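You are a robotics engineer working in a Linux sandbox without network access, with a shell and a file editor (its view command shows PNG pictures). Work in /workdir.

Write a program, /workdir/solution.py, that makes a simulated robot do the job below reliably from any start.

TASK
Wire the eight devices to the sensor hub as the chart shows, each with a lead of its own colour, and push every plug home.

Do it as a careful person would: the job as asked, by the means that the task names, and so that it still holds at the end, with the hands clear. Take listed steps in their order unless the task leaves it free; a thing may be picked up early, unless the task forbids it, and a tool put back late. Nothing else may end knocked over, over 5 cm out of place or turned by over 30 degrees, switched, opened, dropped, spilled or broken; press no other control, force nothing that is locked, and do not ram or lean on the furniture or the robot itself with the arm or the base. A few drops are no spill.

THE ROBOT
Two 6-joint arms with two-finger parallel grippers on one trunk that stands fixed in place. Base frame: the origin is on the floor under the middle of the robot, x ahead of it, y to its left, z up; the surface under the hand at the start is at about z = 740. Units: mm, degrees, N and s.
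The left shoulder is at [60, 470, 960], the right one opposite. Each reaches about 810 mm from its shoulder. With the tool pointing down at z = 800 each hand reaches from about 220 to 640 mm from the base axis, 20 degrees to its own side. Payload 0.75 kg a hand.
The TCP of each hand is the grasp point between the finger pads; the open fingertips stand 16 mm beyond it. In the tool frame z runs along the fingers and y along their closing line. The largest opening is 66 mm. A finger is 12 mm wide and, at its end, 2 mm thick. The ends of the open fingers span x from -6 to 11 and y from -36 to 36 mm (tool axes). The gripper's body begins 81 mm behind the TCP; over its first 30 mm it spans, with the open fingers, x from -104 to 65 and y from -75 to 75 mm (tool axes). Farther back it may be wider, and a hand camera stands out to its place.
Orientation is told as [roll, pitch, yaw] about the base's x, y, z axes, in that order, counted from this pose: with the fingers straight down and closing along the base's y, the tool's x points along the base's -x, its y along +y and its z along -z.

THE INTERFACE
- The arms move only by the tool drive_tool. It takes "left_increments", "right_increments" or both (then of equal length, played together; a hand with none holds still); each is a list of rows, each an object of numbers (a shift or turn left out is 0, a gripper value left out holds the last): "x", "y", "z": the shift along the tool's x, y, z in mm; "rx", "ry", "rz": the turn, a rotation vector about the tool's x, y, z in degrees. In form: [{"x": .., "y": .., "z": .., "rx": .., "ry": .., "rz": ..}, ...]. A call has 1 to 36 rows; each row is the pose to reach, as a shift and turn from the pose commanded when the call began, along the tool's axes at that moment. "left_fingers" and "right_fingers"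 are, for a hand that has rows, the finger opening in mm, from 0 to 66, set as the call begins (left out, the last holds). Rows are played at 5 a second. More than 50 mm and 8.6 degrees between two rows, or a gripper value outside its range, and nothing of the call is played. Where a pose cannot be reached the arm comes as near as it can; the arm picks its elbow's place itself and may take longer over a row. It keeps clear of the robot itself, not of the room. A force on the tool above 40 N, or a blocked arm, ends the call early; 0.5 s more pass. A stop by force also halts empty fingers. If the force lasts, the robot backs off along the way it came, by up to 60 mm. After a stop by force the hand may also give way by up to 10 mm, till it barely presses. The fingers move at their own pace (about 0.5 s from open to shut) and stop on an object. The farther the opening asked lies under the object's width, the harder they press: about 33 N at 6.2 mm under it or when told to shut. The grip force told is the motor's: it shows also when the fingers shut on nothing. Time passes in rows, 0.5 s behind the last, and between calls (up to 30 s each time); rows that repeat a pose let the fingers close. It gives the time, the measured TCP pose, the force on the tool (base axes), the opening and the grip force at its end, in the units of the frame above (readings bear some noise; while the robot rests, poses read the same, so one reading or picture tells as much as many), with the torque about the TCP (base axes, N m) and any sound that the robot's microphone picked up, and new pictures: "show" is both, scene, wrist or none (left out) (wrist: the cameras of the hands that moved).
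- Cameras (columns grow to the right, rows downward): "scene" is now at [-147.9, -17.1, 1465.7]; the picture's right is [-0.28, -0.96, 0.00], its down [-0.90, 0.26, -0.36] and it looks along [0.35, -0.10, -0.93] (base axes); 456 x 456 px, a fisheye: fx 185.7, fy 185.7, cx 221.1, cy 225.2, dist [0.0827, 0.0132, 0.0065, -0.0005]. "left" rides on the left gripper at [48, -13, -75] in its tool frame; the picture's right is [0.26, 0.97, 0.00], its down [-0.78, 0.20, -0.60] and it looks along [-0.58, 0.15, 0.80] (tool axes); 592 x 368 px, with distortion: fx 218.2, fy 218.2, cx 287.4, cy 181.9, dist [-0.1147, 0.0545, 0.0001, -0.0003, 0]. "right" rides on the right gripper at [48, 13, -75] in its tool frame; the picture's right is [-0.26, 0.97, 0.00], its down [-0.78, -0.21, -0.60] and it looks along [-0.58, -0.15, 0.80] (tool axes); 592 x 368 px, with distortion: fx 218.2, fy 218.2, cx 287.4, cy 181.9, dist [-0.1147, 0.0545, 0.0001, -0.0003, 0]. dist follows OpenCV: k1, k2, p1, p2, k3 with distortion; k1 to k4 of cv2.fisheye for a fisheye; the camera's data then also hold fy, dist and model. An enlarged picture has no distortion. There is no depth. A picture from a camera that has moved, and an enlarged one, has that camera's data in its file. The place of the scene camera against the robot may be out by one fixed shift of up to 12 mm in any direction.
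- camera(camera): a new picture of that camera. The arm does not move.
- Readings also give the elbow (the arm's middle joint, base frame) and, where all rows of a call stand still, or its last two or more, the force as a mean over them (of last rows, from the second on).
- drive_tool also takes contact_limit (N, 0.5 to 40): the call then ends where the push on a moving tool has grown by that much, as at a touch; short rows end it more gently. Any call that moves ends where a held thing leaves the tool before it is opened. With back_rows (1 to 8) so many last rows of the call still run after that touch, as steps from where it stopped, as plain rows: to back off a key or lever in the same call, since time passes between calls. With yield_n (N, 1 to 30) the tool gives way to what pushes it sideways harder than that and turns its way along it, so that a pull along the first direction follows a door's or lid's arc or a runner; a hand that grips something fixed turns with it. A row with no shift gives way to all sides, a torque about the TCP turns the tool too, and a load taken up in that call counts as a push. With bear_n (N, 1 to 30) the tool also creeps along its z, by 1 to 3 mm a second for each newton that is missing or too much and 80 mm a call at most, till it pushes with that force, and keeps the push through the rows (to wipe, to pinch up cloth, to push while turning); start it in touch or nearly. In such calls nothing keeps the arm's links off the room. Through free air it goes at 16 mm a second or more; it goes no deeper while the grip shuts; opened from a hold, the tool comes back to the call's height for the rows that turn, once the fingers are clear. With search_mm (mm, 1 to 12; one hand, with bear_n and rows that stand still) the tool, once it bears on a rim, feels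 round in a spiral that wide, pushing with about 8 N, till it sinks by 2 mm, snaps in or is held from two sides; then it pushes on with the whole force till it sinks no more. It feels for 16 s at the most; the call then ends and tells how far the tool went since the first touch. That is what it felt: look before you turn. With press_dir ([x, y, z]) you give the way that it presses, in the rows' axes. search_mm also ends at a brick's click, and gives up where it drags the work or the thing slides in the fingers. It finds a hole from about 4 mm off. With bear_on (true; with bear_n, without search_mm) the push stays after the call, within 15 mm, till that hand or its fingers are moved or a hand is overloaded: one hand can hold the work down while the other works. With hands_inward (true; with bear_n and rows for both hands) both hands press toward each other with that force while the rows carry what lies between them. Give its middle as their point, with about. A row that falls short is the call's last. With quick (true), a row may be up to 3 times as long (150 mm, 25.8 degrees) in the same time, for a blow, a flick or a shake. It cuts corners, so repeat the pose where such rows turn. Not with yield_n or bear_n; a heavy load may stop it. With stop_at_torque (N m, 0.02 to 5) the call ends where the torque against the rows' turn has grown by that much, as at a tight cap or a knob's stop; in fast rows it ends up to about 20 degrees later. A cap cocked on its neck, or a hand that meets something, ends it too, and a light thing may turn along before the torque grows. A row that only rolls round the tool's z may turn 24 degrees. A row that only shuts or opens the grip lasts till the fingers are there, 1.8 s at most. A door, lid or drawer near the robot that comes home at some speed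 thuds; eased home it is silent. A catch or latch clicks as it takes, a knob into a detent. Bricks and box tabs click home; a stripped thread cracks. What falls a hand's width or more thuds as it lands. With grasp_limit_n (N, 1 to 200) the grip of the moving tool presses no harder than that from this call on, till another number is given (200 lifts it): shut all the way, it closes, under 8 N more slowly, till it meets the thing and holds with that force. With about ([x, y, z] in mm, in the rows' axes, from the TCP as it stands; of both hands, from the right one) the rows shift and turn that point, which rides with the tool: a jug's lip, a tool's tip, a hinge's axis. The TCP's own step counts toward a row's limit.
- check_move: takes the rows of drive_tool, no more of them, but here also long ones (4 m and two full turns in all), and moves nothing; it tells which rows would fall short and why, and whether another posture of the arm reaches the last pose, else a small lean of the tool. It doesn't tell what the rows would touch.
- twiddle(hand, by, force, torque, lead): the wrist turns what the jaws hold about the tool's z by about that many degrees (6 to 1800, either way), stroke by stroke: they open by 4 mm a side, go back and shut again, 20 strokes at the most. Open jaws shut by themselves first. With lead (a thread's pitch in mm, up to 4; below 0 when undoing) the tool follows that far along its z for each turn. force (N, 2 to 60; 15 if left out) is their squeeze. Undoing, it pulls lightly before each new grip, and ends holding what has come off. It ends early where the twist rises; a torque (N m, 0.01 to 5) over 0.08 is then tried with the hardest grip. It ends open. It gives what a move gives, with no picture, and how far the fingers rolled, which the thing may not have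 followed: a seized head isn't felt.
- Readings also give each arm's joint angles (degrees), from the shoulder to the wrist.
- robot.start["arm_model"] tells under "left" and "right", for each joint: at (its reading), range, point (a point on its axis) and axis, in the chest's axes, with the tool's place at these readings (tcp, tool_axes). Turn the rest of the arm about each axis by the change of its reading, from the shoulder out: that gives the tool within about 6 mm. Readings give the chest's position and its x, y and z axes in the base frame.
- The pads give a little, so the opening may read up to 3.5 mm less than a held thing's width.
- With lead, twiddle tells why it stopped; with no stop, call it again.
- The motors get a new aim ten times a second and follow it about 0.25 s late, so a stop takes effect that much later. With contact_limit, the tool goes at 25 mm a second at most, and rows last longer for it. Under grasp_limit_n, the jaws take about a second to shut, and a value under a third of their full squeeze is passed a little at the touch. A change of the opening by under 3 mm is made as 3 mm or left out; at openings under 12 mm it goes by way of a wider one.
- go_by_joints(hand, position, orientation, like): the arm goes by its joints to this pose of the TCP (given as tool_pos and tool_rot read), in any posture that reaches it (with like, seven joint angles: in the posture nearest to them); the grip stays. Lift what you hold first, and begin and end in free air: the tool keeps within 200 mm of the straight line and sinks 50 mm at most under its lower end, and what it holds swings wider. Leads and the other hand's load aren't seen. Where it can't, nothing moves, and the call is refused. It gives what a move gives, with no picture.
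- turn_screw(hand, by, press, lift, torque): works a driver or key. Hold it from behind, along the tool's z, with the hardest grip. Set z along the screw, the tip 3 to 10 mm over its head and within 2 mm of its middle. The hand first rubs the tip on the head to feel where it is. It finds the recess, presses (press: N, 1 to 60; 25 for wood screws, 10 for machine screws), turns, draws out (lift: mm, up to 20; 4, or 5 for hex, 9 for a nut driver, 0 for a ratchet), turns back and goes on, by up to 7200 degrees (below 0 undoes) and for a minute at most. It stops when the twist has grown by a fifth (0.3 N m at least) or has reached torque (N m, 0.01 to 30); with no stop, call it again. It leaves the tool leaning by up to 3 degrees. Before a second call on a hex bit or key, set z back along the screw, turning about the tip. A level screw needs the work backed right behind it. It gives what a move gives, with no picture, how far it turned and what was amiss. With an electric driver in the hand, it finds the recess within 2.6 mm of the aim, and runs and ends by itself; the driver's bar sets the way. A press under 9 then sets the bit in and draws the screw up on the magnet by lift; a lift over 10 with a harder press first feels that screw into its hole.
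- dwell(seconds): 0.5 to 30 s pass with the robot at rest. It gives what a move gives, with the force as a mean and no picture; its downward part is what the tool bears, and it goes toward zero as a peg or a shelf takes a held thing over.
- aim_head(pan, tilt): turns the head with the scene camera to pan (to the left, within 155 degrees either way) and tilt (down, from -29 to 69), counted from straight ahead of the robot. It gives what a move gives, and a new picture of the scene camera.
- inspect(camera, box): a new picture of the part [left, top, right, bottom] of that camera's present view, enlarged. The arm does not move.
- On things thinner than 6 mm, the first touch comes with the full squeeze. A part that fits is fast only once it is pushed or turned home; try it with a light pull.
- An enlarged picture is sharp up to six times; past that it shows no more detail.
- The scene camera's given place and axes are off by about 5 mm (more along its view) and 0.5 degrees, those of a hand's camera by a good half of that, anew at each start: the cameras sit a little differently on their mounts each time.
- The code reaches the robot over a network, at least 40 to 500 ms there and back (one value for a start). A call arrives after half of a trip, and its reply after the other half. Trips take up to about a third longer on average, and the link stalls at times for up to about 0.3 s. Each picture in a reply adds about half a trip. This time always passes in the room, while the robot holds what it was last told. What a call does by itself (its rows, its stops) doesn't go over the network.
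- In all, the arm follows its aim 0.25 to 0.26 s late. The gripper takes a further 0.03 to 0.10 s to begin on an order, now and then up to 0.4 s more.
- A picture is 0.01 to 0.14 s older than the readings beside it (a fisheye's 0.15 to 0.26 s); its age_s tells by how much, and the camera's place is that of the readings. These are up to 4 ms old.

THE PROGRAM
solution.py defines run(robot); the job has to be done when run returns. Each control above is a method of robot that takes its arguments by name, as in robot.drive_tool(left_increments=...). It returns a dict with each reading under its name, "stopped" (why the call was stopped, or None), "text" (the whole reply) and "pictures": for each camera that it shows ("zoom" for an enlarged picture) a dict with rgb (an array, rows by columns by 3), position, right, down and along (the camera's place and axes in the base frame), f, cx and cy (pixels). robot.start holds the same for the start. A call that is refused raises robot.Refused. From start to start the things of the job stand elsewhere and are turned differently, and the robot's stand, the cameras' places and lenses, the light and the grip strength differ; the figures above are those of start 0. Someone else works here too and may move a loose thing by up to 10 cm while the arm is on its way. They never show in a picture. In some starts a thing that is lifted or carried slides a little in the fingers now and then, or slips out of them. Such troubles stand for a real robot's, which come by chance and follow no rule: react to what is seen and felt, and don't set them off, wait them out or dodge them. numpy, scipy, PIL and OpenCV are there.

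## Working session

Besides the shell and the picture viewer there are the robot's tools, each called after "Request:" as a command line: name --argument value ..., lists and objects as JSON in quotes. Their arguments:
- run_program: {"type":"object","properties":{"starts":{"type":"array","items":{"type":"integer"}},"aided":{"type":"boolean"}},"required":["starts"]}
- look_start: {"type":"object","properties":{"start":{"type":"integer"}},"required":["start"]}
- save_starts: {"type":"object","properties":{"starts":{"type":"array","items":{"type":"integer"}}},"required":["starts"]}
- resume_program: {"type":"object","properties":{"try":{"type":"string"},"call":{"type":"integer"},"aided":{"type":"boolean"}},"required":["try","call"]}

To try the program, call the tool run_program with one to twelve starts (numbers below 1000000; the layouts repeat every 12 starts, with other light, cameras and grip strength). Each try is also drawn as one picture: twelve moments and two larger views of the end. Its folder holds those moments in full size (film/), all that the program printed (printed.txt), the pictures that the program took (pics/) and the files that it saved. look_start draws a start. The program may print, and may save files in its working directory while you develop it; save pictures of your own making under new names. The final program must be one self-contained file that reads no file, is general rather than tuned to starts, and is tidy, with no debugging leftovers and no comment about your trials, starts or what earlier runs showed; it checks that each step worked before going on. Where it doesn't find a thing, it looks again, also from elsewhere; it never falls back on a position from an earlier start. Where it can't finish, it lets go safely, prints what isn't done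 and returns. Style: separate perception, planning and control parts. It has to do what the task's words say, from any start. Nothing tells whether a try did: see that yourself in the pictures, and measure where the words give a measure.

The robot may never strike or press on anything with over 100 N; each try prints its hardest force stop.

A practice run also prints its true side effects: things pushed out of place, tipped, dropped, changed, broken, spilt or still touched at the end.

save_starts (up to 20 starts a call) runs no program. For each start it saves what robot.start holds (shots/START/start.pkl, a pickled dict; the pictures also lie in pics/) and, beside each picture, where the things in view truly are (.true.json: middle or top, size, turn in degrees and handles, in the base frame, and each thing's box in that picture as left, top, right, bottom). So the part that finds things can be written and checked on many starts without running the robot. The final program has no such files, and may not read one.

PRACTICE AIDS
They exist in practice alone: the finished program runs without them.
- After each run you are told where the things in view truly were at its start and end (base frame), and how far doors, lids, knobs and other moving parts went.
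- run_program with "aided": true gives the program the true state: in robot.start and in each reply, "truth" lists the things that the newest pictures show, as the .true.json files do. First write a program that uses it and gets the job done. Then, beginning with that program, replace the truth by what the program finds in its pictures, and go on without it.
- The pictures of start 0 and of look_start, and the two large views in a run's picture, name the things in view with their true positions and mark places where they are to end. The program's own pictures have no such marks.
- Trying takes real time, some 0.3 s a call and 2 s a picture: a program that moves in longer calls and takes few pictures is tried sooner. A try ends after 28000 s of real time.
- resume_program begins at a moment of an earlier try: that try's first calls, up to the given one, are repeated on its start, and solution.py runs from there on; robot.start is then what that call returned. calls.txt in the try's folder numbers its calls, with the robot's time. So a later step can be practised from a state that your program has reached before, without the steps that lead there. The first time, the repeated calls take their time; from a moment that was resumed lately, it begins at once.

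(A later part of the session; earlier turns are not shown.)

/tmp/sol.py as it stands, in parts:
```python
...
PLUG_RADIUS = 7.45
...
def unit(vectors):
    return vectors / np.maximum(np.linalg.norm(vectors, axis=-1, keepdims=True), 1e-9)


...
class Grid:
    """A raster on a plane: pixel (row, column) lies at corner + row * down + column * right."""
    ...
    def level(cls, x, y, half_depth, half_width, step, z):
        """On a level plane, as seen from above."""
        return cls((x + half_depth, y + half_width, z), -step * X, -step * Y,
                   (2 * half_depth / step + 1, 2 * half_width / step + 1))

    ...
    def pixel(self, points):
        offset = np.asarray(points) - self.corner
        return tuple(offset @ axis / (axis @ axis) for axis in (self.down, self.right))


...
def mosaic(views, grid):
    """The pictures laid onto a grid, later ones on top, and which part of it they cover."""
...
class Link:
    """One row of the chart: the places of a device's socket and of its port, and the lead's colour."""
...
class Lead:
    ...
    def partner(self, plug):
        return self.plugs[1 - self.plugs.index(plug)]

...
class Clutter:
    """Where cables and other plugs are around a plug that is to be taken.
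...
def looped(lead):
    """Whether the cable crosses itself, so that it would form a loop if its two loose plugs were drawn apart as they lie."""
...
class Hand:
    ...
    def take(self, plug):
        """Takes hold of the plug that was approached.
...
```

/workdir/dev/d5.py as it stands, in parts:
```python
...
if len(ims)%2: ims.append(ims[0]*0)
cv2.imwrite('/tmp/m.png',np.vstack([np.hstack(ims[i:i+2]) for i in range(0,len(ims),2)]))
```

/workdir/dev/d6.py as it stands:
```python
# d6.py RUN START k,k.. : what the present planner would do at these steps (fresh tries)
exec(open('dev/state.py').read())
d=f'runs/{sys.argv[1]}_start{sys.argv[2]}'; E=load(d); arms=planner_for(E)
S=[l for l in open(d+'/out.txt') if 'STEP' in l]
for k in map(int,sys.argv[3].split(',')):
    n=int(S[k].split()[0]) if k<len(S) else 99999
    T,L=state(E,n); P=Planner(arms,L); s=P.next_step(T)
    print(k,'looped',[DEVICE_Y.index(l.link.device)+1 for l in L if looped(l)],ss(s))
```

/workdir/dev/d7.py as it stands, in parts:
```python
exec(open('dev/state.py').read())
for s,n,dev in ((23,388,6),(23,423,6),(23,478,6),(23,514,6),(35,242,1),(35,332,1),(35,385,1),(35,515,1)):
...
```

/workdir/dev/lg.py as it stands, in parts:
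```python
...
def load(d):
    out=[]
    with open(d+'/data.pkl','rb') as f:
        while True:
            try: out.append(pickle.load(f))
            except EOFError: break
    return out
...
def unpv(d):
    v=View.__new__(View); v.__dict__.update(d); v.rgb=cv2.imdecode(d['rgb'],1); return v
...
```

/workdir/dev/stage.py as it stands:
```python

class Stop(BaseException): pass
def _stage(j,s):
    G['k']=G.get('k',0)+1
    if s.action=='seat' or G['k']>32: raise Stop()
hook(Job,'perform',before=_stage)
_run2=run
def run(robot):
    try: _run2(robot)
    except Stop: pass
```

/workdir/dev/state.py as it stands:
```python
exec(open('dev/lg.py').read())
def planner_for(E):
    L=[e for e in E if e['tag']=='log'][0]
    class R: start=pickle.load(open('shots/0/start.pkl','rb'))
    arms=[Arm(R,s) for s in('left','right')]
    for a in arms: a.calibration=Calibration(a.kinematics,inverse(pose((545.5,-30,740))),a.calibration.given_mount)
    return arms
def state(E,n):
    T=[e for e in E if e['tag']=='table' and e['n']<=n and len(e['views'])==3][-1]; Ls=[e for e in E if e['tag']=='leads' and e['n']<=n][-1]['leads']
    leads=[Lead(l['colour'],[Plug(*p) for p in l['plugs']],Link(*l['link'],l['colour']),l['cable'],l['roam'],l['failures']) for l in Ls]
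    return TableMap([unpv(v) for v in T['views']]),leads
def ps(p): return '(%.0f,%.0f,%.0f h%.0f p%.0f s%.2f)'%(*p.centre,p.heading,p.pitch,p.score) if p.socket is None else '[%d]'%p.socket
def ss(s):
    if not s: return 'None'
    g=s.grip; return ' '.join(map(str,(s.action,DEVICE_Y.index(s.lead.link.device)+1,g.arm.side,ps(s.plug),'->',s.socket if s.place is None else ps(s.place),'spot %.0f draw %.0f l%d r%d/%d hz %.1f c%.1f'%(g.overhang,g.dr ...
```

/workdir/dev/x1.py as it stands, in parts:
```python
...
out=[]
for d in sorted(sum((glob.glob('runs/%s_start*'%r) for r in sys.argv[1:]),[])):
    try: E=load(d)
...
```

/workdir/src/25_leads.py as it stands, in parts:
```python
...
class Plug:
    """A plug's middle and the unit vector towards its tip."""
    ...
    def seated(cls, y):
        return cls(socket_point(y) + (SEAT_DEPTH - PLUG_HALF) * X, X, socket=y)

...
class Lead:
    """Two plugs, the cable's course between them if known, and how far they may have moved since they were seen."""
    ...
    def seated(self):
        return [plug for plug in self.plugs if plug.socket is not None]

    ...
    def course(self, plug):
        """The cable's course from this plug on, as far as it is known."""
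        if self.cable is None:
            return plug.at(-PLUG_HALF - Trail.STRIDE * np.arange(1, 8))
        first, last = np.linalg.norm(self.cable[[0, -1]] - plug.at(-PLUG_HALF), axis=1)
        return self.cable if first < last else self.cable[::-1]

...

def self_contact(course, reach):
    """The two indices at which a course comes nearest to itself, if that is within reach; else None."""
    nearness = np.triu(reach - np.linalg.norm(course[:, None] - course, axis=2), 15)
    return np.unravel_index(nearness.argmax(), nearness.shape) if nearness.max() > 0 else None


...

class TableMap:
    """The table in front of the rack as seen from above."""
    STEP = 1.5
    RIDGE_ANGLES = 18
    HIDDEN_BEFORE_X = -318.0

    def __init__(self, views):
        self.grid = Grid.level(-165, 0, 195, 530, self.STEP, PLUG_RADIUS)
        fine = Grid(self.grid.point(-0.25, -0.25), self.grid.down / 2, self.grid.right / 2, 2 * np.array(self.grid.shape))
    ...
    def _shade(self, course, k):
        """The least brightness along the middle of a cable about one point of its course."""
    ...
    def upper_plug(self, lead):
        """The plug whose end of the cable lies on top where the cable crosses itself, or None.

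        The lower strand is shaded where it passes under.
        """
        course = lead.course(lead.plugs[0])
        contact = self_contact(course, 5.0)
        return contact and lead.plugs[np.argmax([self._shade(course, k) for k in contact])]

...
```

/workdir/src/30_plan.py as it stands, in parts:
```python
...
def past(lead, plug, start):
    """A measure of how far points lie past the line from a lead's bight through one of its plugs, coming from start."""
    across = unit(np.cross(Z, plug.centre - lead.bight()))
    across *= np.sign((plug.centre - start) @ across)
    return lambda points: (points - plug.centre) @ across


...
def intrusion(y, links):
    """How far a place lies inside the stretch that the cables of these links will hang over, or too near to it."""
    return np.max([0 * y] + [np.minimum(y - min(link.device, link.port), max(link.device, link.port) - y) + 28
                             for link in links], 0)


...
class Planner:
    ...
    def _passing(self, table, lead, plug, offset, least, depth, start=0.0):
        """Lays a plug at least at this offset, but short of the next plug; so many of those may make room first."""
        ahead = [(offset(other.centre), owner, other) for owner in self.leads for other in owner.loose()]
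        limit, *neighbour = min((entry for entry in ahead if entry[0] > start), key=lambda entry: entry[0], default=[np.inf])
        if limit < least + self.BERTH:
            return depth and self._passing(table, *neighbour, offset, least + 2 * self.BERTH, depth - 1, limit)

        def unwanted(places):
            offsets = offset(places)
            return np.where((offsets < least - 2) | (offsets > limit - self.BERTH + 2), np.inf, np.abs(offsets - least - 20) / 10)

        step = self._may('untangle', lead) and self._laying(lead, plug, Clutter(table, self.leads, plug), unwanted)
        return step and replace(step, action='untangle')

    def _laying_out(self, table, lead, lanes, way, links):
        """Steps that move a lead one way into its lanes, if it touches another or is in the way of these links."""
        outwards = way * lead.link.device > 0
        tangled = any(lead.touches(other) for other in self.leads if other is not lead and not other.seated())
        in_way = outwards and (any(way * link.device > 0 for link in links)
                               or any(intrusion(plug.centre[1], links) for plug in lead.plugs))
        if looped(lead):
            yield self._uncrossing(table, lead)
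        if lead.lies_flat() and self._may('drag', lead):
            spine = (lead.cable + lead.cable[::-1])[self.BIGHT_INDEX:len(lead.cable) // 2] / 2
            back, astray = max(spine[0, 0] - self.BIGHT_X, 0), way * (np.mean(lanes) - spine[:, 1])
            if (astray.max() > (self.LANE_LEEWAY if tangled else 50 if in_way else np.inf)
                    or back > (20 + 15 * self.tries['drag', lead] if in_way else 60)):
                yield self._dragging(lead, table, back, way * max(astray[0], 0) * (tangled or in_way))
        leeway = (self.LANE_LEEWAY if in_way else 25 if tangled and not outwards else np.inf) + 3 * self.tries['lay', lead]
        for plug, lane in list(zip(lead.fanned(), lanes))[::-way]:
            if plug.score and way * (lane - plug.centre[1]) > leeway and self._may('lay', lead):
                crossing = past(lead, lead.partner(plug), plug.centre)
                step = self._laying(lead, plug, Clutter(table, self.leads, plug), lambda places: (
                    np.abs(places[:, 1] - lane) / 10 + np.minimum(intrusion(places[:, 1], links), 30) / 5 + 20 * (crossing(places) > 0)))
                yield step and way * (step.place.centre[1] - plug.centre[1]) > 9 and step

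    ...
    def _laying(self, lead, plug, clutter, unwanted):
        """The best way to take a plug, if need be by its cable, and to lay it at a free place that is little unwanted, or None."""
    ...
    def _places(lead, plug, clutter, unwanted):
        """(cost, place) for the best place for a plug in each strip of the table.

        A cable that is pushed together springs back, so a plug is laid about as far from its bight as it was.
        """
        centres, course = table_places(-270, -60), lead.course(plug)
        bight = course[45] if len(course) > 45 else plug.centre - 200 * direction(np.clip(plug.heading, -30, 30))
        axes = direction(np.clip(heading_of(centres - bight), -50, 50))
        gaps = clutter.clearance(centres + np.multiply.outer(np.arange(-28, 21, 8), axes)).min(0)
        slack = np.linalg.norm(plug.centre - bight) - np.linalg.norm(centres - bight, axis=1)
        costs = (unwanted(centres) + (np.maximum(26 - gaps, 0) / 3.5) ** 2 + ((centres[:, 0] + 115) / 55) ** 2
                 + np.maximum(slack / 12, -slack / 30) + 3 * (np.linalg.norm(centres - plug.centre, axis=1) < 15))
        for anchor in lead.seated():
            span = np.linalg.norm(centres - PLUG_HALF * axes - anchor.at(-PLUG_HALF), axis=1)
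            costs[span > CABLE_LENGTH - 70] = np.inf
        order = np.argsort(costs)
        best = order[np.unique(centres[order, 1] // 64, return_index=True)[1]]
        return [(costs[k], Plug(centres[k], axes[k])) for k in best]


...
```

```bash
cd /workdir && python - <<'E'
p='src/25_leads.py'; s=open(p).read()
a=s.index("def self_contact("); b=s.index("class TableMap")
s=s[:a]+'''def self_contact(course):
    """The two indices at which a course comes nearest to itself, if it about touches there; else None."""
    nearness = np.triu(8.0 - np.linalg.norm(course[:, None] - course, axis=2), 15)
    return np.unravel_index(nearness.argmax(), nearness.shape) if nearness.max() > 0 else None


def straightest(course):
    """A course that meets itself can go on by either strand: this takes the other way if that is clearly straighter."""
    i, j = self_contact(course) or (0, 0)
    if i < 2 or j + 2 >= len(course):
        return course
    a, b, c, d = (unit(course.take(k + way, 0, mode='clip') - course[k]) for k in (i, j) for way in (-5, 5))
    if a @ b + c @ d < a @ c + b @ d + 0.03:
        return course
    there, back = (np.linspace(course[i + way], course[j + way], 5) for way in (-2, 2))
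    return np.vstack([course[:i - 2], there, course[j - 3:i + 2:-1], back, course[j + 3:]])


'''+s[b:]
s=s.replace("contact = self_contact(course, 5.0)","contact = self_contact(course)")
open(p,'w').write(s)
E
bash dev/mk.sh; cat > dev/d8.py <<'E'
# contacts in logged courses: patch, old and new verdicts
exec(open('dev/state.py').read())
import glob
out=[]
for d in sorted(sum((glob.glob('runs/%s_start*'%r) for r in sys.argv[1:]),[])):
    try: E=load(d)
    except Exception: continue
    seen=set()
    for e in E:
        if e['tag']!='leads': continue
        for l in e['leads']:
            if l['cable'] is None: continue
            lead=Lead(l['colour'],[Plug(*p) for p in l['plugs']],Link(*l['link'],l['colour']),l['cable'])
            if lead.seated(): continue
            c=lead.cable; ij=self_contact(c)
            if not ij: continue
            i,j=ij; old=looped(lead); lead.cable=straightest(c); new=looped(lead)
            key=(lead.link.device,*(c[i,:2]//25),old,new)
            if key in seen: continue
            seen.add(key)
            a,b,cc,dd=(unit(c.take(k+w,0,mode='clip')-c[k]) for k in (i,j) for w in (-5,5))
            T=[t for t in E if t['tag']=='table' and t['n']<=e['n'] and len(t['views'])==3][-1]
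            g=Grid.level(*((c[i]+c[j])[:2]/2),36,36,0.55,PLUG_RADIUS); im=mosaic([unpv(v) for v in T['views']],g)[0]
            im=np.clip(255*(im/min(255,np.percentile(im,99.7)))**1.0,0,255).astype(np.uint8)[...,::-1].copy()
            m=a@b+cc@dd-a@cc-b@dd
            cv2.putText(im,'%s %d %d>%d %.2f'%(d[-2:],e['n'],old,new,m),(1,10),0,.35,(0,255,0)); out.append((old,new,m,im))
print(Counter((bool(o),bool(n)) for o,n,_,_ in out))
ims=[im for o,n,m,im in sorted(out,key=lambda e:(bool(e[0]),e[2])) if not o or not n or m>-0.04][:132]
while len(ims)%12: ims.append(ims[0]*0)
cv2.imwrite('/tmp/m.png',np.vstack([np.hstack(ims[i:i+12]) for i in range(0,len(ims),12)]))
E
time python dev/d8.py 027 028 033
```

```text
Counter({(True, True): 114, (False, True): 40, (False, False): 14})
real	0m9.022s
user	0m7.716s
sys	0m1.018s
```

View /tmp/m.png

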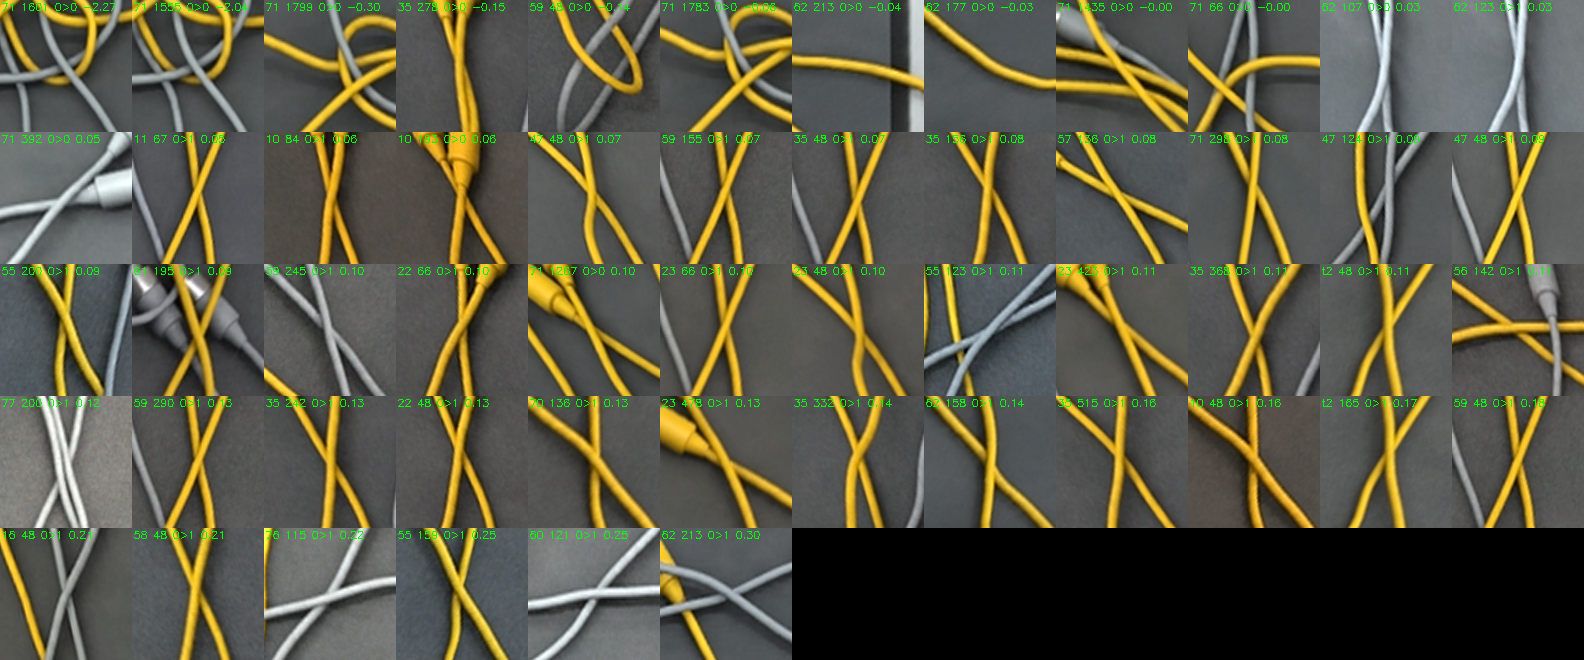

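```bash
cd /workdir && sed -i 's/if a @ b + c @ d < a @ c + b @ d + 0.03:/if a @ b + c @ d <= a @ c + b @ d:/; s/this takes the other way if that is clearly straighter\./this takes the straighter way./' src/25_leads.py && bash dev/mk.sh && cat > dev/d9.py <<'E'
exec(open('dev/state.py').read())
import glob
out=[]
for d in sorted(sum((glob.glob('runs/%s_start*'%r) for r in sys.argv[1:]),[])):
    try: E=load(d)
    except Exception: continue
    seen=set()
    for e in E:
        if e['tag']!='leads': continue
        for l in e['leads']:
            if l['cable'] is None: continue
            lead=Lead(l['colour'],[Plug(*p) for p in l['plugs']],Link(*l['link'],l['colour']),l['cable'])
            if lead.seated() or not self_contact(lead.cable): continue
            old=looped(lead); lead.cable=c=straightest(lead.cable)
            if old or not looped(lead): continue
            i,j=ks=self_contact(c); key=(lead.link.device,*(c[i,:2]//25))
            if key in seen: continue
            seen.add(key)
            T=TableMap.__new__(TableMap); T.views=[unpv(v) for v in [t for t in E if t['tag']=='table' and t['n']<=e['n'] and len(t['views'])==3][-1]['views']]
            g=Grid.level(*((c[i]+c[j])[:2]/2),22,22,0.24,PLUG_RADIUS); im=mosaic(T.views,g)[0]
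            im=np.clip(255*(im/min(255,np.percentile(im,99.7)))**1.2,0,255).astype(np.uint8)[...,::-1].copy()
            s=[T._shade(c,k) for k in ks]; k=ks[int(np.argmax(s))]
            for q in (-4,4): cv2.circle(im,tuple(int(v) for v in g.pixel(c[np.clip(k+q,0,len(c)-1)])[::-1]),3,(0,0,255),-1)
            cv2.putText(im,'%s %d %.2f'%(d[-2:],e['n'],abs(s[0]-s[1])),(1,10),0,.4,(0,255,0)); out.append(im)
ims=out
while len(ims)%8: ims.append(ims[0]*0)
cv2.imwrite('/tmp/m.png',np.vstack([np.hstack(ims[i:i+8]) for i in range(0,len(ims),8)]))
E
python dev/d9.py 027 028 033
```

```text
(no output)
```

View /tmp/m.png

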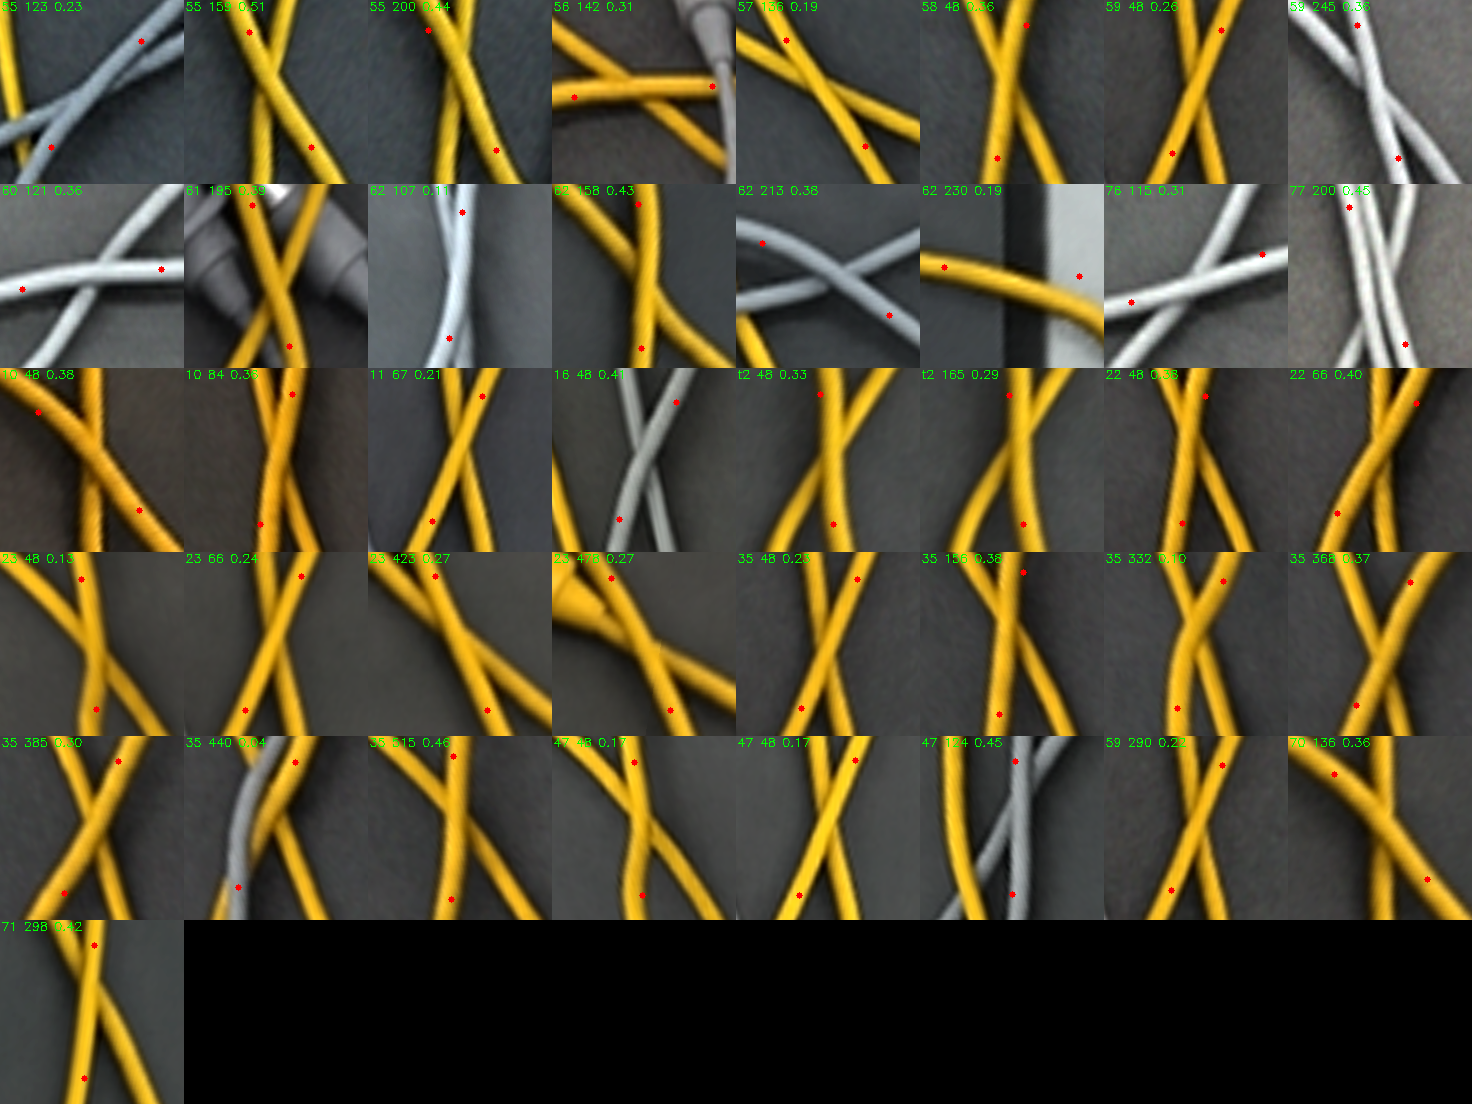

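```bash
cd /workdir && python - <<'E'
p='src/30_plan.py'; s=open(p).read()
s=s.replace("        return step and replace(step, action='untangle')","        return step and step.grip.cost < 12 and replace(step, action='untangle')")
open(p,'w').write(s)
p='dev/d6.py'; s=open(p).read()
s=s.replace("T,L=state(E,n);","T,L=state(E,n)\n    for l in L: l.cable=None if l.cable is None else straightest(l.cable)\n    if len(sys.argv)>4: L=[l for l in L if l.link.device*float(sys.argv[4])>0 or abs(l.link.device)<200]\n   ")
open(p,'w').write(s)
E
bash dev/mk.sh; (python dev/d6.py 033 4 0,3,4,7,14,15,17,18,19,21,22,27;  python dev/d6.py 033 47 0,1,2,3,4,5; python dev/d6.py 033 59 19,20,21,22,23,24,25,26 -1) > /tmp/a.txt 2>&1 & (python dev/d6.py 033 35 0,1,3,4,7,11,12,15,16,17,18,19,20,21,22,26; python dev/d6.py 033 23 19,20,21,22,23,24,25,26 -1) > /tmp/b.txt 2>&1; wait; cat /tmp/a.txt /tmp/b.txt | sed 's/,7 / /g; s/ p-\?0//g; s/ s1.00//; s/draw 0//'
```

```text
0 looped [2] drag 1 left (-96,338 h20 s0.88) -> (-95,433 h9) spot 175  l0 r0/0 hz 0.0 c1.5
3 looped [2] untangle 2 left (-189,258 h-73 s0.76) -> (-90,352 h-28) spot 0  l10 r0/0 hz 0.0 c0.3
4 looped [] drag 2 left (-114,314 h-29 s0.78) -> (-117,370 h-8) spot 159  l0 r0/0 hz 0.0 c1.0
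7 looped [] untangle 2 left (-111,316 h-13 s0.70) -> (-130,276 h-34) spot 9  l10 r0/0 hz 0.4 c1.5
14 looped [] drag 2 left (-60,329 h-11 s0.83) -> (-111,329 h-11) spot 174  l0 r0/0 hz 0.0 c0.0
15 looped [] drag 2 left (-141,214 h-51 s0.68) -> (-119,316 h-13) spot 175  l0 r0/0 hz 0.0 c0.0
17 looped [] untangle 3 left (-105,288 h1 s0.83) -> (-70,92 h-38) spot 0  l18 r0/0 hz 0.0 c5.3
18 looped [] untangle 3 left (-70,190 h-29 s0.83) -> (-60,88 h-50) spot 0  l26 r0/0 hz 0.0 c6.2
19 looped [] untangle 3 left (-120,148 h-41 s0.85) -> (-130,124 h-49) spot 0  l10 r0/0 hz 0.0 c1.6
21 looped [] untangle 3 left (-120,148 h-48 s0.78) -> (-130,124 h-50) spot 0  l10 r0/0 hz 0.0 c1.7
22 looped [] untangle 3 left (-141,191 h-31 s0.83) -> (-160,160 h-38) spot 0  l10 r0/0 hz 0.3 c1.9
27 looped [] drag 2 left (-132,210 h-42 s0.77) -> (-118,319 h-2) spot 174  l0 r0/0 hz 0.0 c0.0
0 looped [1, 6] untangle 1 left (-56,412 h11 s0.85) -> (-110,480 h46) spot 0  l26 r0/0 hz 0.0 c3.1
1 looped [6] lay 2 left (-90,268 h-32 s0.77) -> (-70,324 h-14) spot 0  l18 r0/0 hz 0.0 c1.1
2 looped [6] lay 2 left (-60,347 h-3 s0.70) -> (-60,368 h-1) spot 22  l10 r0/0 hz 0.0 c2.8
3 looped [6, 2] drag 1 left (-147,530 h60 s0.72) -> (-126,502 h17) spot 166  l0 r0/0 hz 0.0 c0.5
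4 looped [6, 2] drag 1 left (-136,530 h30 s0.66) -> (-123,480 h8) spot 143  l0 r0/0 hz 0.0 c2.0
5 looped [6, 2] untangle 2 left (-123,384 h-10 s0.83) -> (-150,308 h-37) spot 0  l10 r0/0 hz 0.0 c0.8
19 looped [6] drag 8 right (-68,-450 h-1 s0.80) -> (-99,-468 h-4) spot 175  l0 r0/0 hz 0.0 c0.0
20 looped [] drag 8 right (-68,-450 h-1 s0.81) -> (-104,-501 h-15) spot 175  l0 r0/0 hz 0.0 c0.0
21 looped [] drag 8 right (-68,-450 h-1 s0.80) -> (-102,-491 h-12) spot 175  l0 r0/0 hz 0.0 c0.0
22 looped [] untangle 6 right (-128,-94 h39 s0.80) -> (-90,-136 h31) spot 11  l10 r0/0 hz 0.0 c1.6
23 looped [6] drag 8 right (-68,-450 h-1 s0.80) -> (-103,-497 h-14) spot 175  l0 r0/0 hz 0.0 c0.0
24 looped [] drag 8 right (-68,-450 h-1 s0.80) -> (-101,-487 h-11) spot 175  l0 r0/0 hz 0.0 c0.0
25 looped [] drag 8 right (-68,-450 h-1 s0.81) -> (-103,-497 h-14) spot 175  l0 r0/0 hz 0.0 c0.0
26 looped [] drag 8 right (-68,-450 h-1 s0.80) -> (-101,-487 h-11) spot 175  l0 r0/0 hz 0.0 c0.0
0 looped [6, 1] untangle 1 left (-57,412 h11 s0.85) -> (-110,480 h45) spot 0  l26 r0/0 hz 0.0 c3.2
1 looped [6, 1] untangle 1 left (-93,472 h40 s0.91) -> (-170,480 h50) spot 0  l10 r0/0 hz 0.0 c4.8
3 looped [6] drag 2 left (-62,323 h-10 s0.83) -> (-100,339 h-3) spot 135  l0 r0/0 hz 0.3 c2.8
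4 looped [6, 1] untangle 1 left (-94,454 h20 s0.89) -> (-180,480 h43) spot 0  l10 r0/0 hz 0.0 c8.4
7 looped [6, 1] drag 2 left (-99,352 h-1 s0.83) -> (-99,320 h3) spot 175  l0 r0/0 hz 0.0 c0.0
11 looped [6, 1] drag 2 left (-106,336 h-9 s0.78) -> (-106,304 h-6) spot 174  l0 r0/0 hz 0.0 c0.0
12 looped [6, 1] drag 2 left (-108,336 h-9 s0.81) -> (-106,315 h-3) spot 175  l0 r0/0 hz 0.0 c0.0
15 looped [6, 1] untangle 1 left (-104,418 h-8 s0.67) -> (-110,480 h17) spot 11  l10 r0/0 hz 0.1 c1.9
16 looped [6, 1] untangle 1 left (-94,407 h-2 s0.80) -> (-180,480 h29) spot 0  l10 r0/0 hz 0.0 c9.2
17 looped [6] untangle 1 left (-76,458 h11 s0.79) -> (-80,480 h7) spot 0  l10 r0/0 hz 0.0 c2.0
18 looped [6, 1] untangle 1 left (-90,395 h-22 s0.82) -> (-150,480 h12) spot 0  l10 r0/0 hz 0.0 c7.9
19 looped [6, 1] drag 1 left (-84,390 h-21 s0.83) -> (-121,379 h-25) spot 176  l0 r0/0 hz 0.0 c0.0
20 looped [6, 1] drag 1 left (-69,504 h39 s0.85) -> (-113,464 h23) spot 182  l0 r0/0 hz 0.0 c2.0
21 looped [6, 1] drag 1 left (-63,500 h20 s0.87) -> (-99,421 h-6) spot 175  l0 r0/0 hz 0.0 c0.0
22 looped [6, 1] drag 1 left (-82,498 h38 s0.82) -> (-116,481 h29) spot 176  l0 r0/0 hz 0.0 c1.5
26 looped [6, 1] drag 1 left (-60,450 h-1 s0.87) -> (-116,400 h-18) spot 176  l0 r0/0 hz 0.0 c0.0
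19 looped [6] drag 7 right (-75,-361 h-0 s0.79) -> (-103,-408 h-14) spot 175  l0 r0/0 hz 0.0 c0.0
20 looped [6] drag 7 right (-75,-361 h-0 s0.79) -> (-103,-408 h-14) spot 175  l0 r0/0 hz 0.0 c0.0
21 looped [6] drag 7 right (-75,-361 h-0 s0.79) -> (-103,-405 h-13) spot 175  l0 r0/0 hz 0.0 c0.0
22 looped [6] drag 7 right (-75,-361 h-0 s0.79) -> (-103,-409 h-14) spot 175  l0 r0/0 hz 0.0 c0.0
23 looped [6] drag 7 right (-75,-361 h-0 s0.79) -> (-103,-405 h-13) spot 175  l0 r0/0 hz 0.0 c0.0
24 looped [6] drag 7 right (-75,-361 h-0 s0.79) -> (-101,-396 h-10) spot 175  l0 r0/0 hz 0.0 c0.0
25 looped [6] drag 7 right (-75,-361 h-0 s0.79) -> (-103,-405 h-13) spot 175  l0 r0/0 hz 0.0 c0.0
26 looped [6] drag 7 right (-75,-361 h-0 s0.79) -> (-103,-409 h-14) spot 175  l0 r0/0 hz 0.0 c0.0
```

```bash
cd /workdir && python - <<'E'
p='src/30_plan.py'; s=open(p).read()
s=s.replace('''                crossing = past(lead, lead.partner(plug), plug.centre)
                step = self._laying(lead, plug, Clutter(table, self.leads, plug), lambda places: (
                    np.abs(places[:, 1] - lane) / 10 + np.minimum(intrusion(places[:, 1], links), 30) / 5 + 20 * (crossing(places) > 0)))
''','''                step = self._laying(lead, plug, Clutter(table, self.leads, plug),
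                                    lambda places: np.abs(places[:, 1] - lane) / 10 + np.minimum(intrusion(places[:, 1], links), 30) / 5)
''')
s=s.replace('''        for anchor in lead.seated():
            span =''','''        if not lead.seated() and not looped(lead):
            costs += 20 * (past(lead, lead.partner(plug), plug.centre)(centres) > 0)
        for anchor in lead.seated():
            span =''')
open(p,'w').write(s)
E
bash dev/mk.sh dev/rec.py dev/stage.py; python dev/d6.py 033 4 17,18 & python dev/mock2.py 0 1 | tail -1; wait
```

```text
17 looped [] untangle 3 left (-105,288,7 h1 p-0 s0.83) -> (-130,176,7 h-30 p0 s1.00) spot 0 draw 0 l10 r0/0 hz 0.0 c7.6
18 looped [] untangle 3 left (-70,190,7 h-29 p-0 s0.83) -> (-60,88,7 h-50 p0 s1.00) spot 0 draw 0 l26 r0/0 hz 0.0 c6.2
4283 888 22s
```

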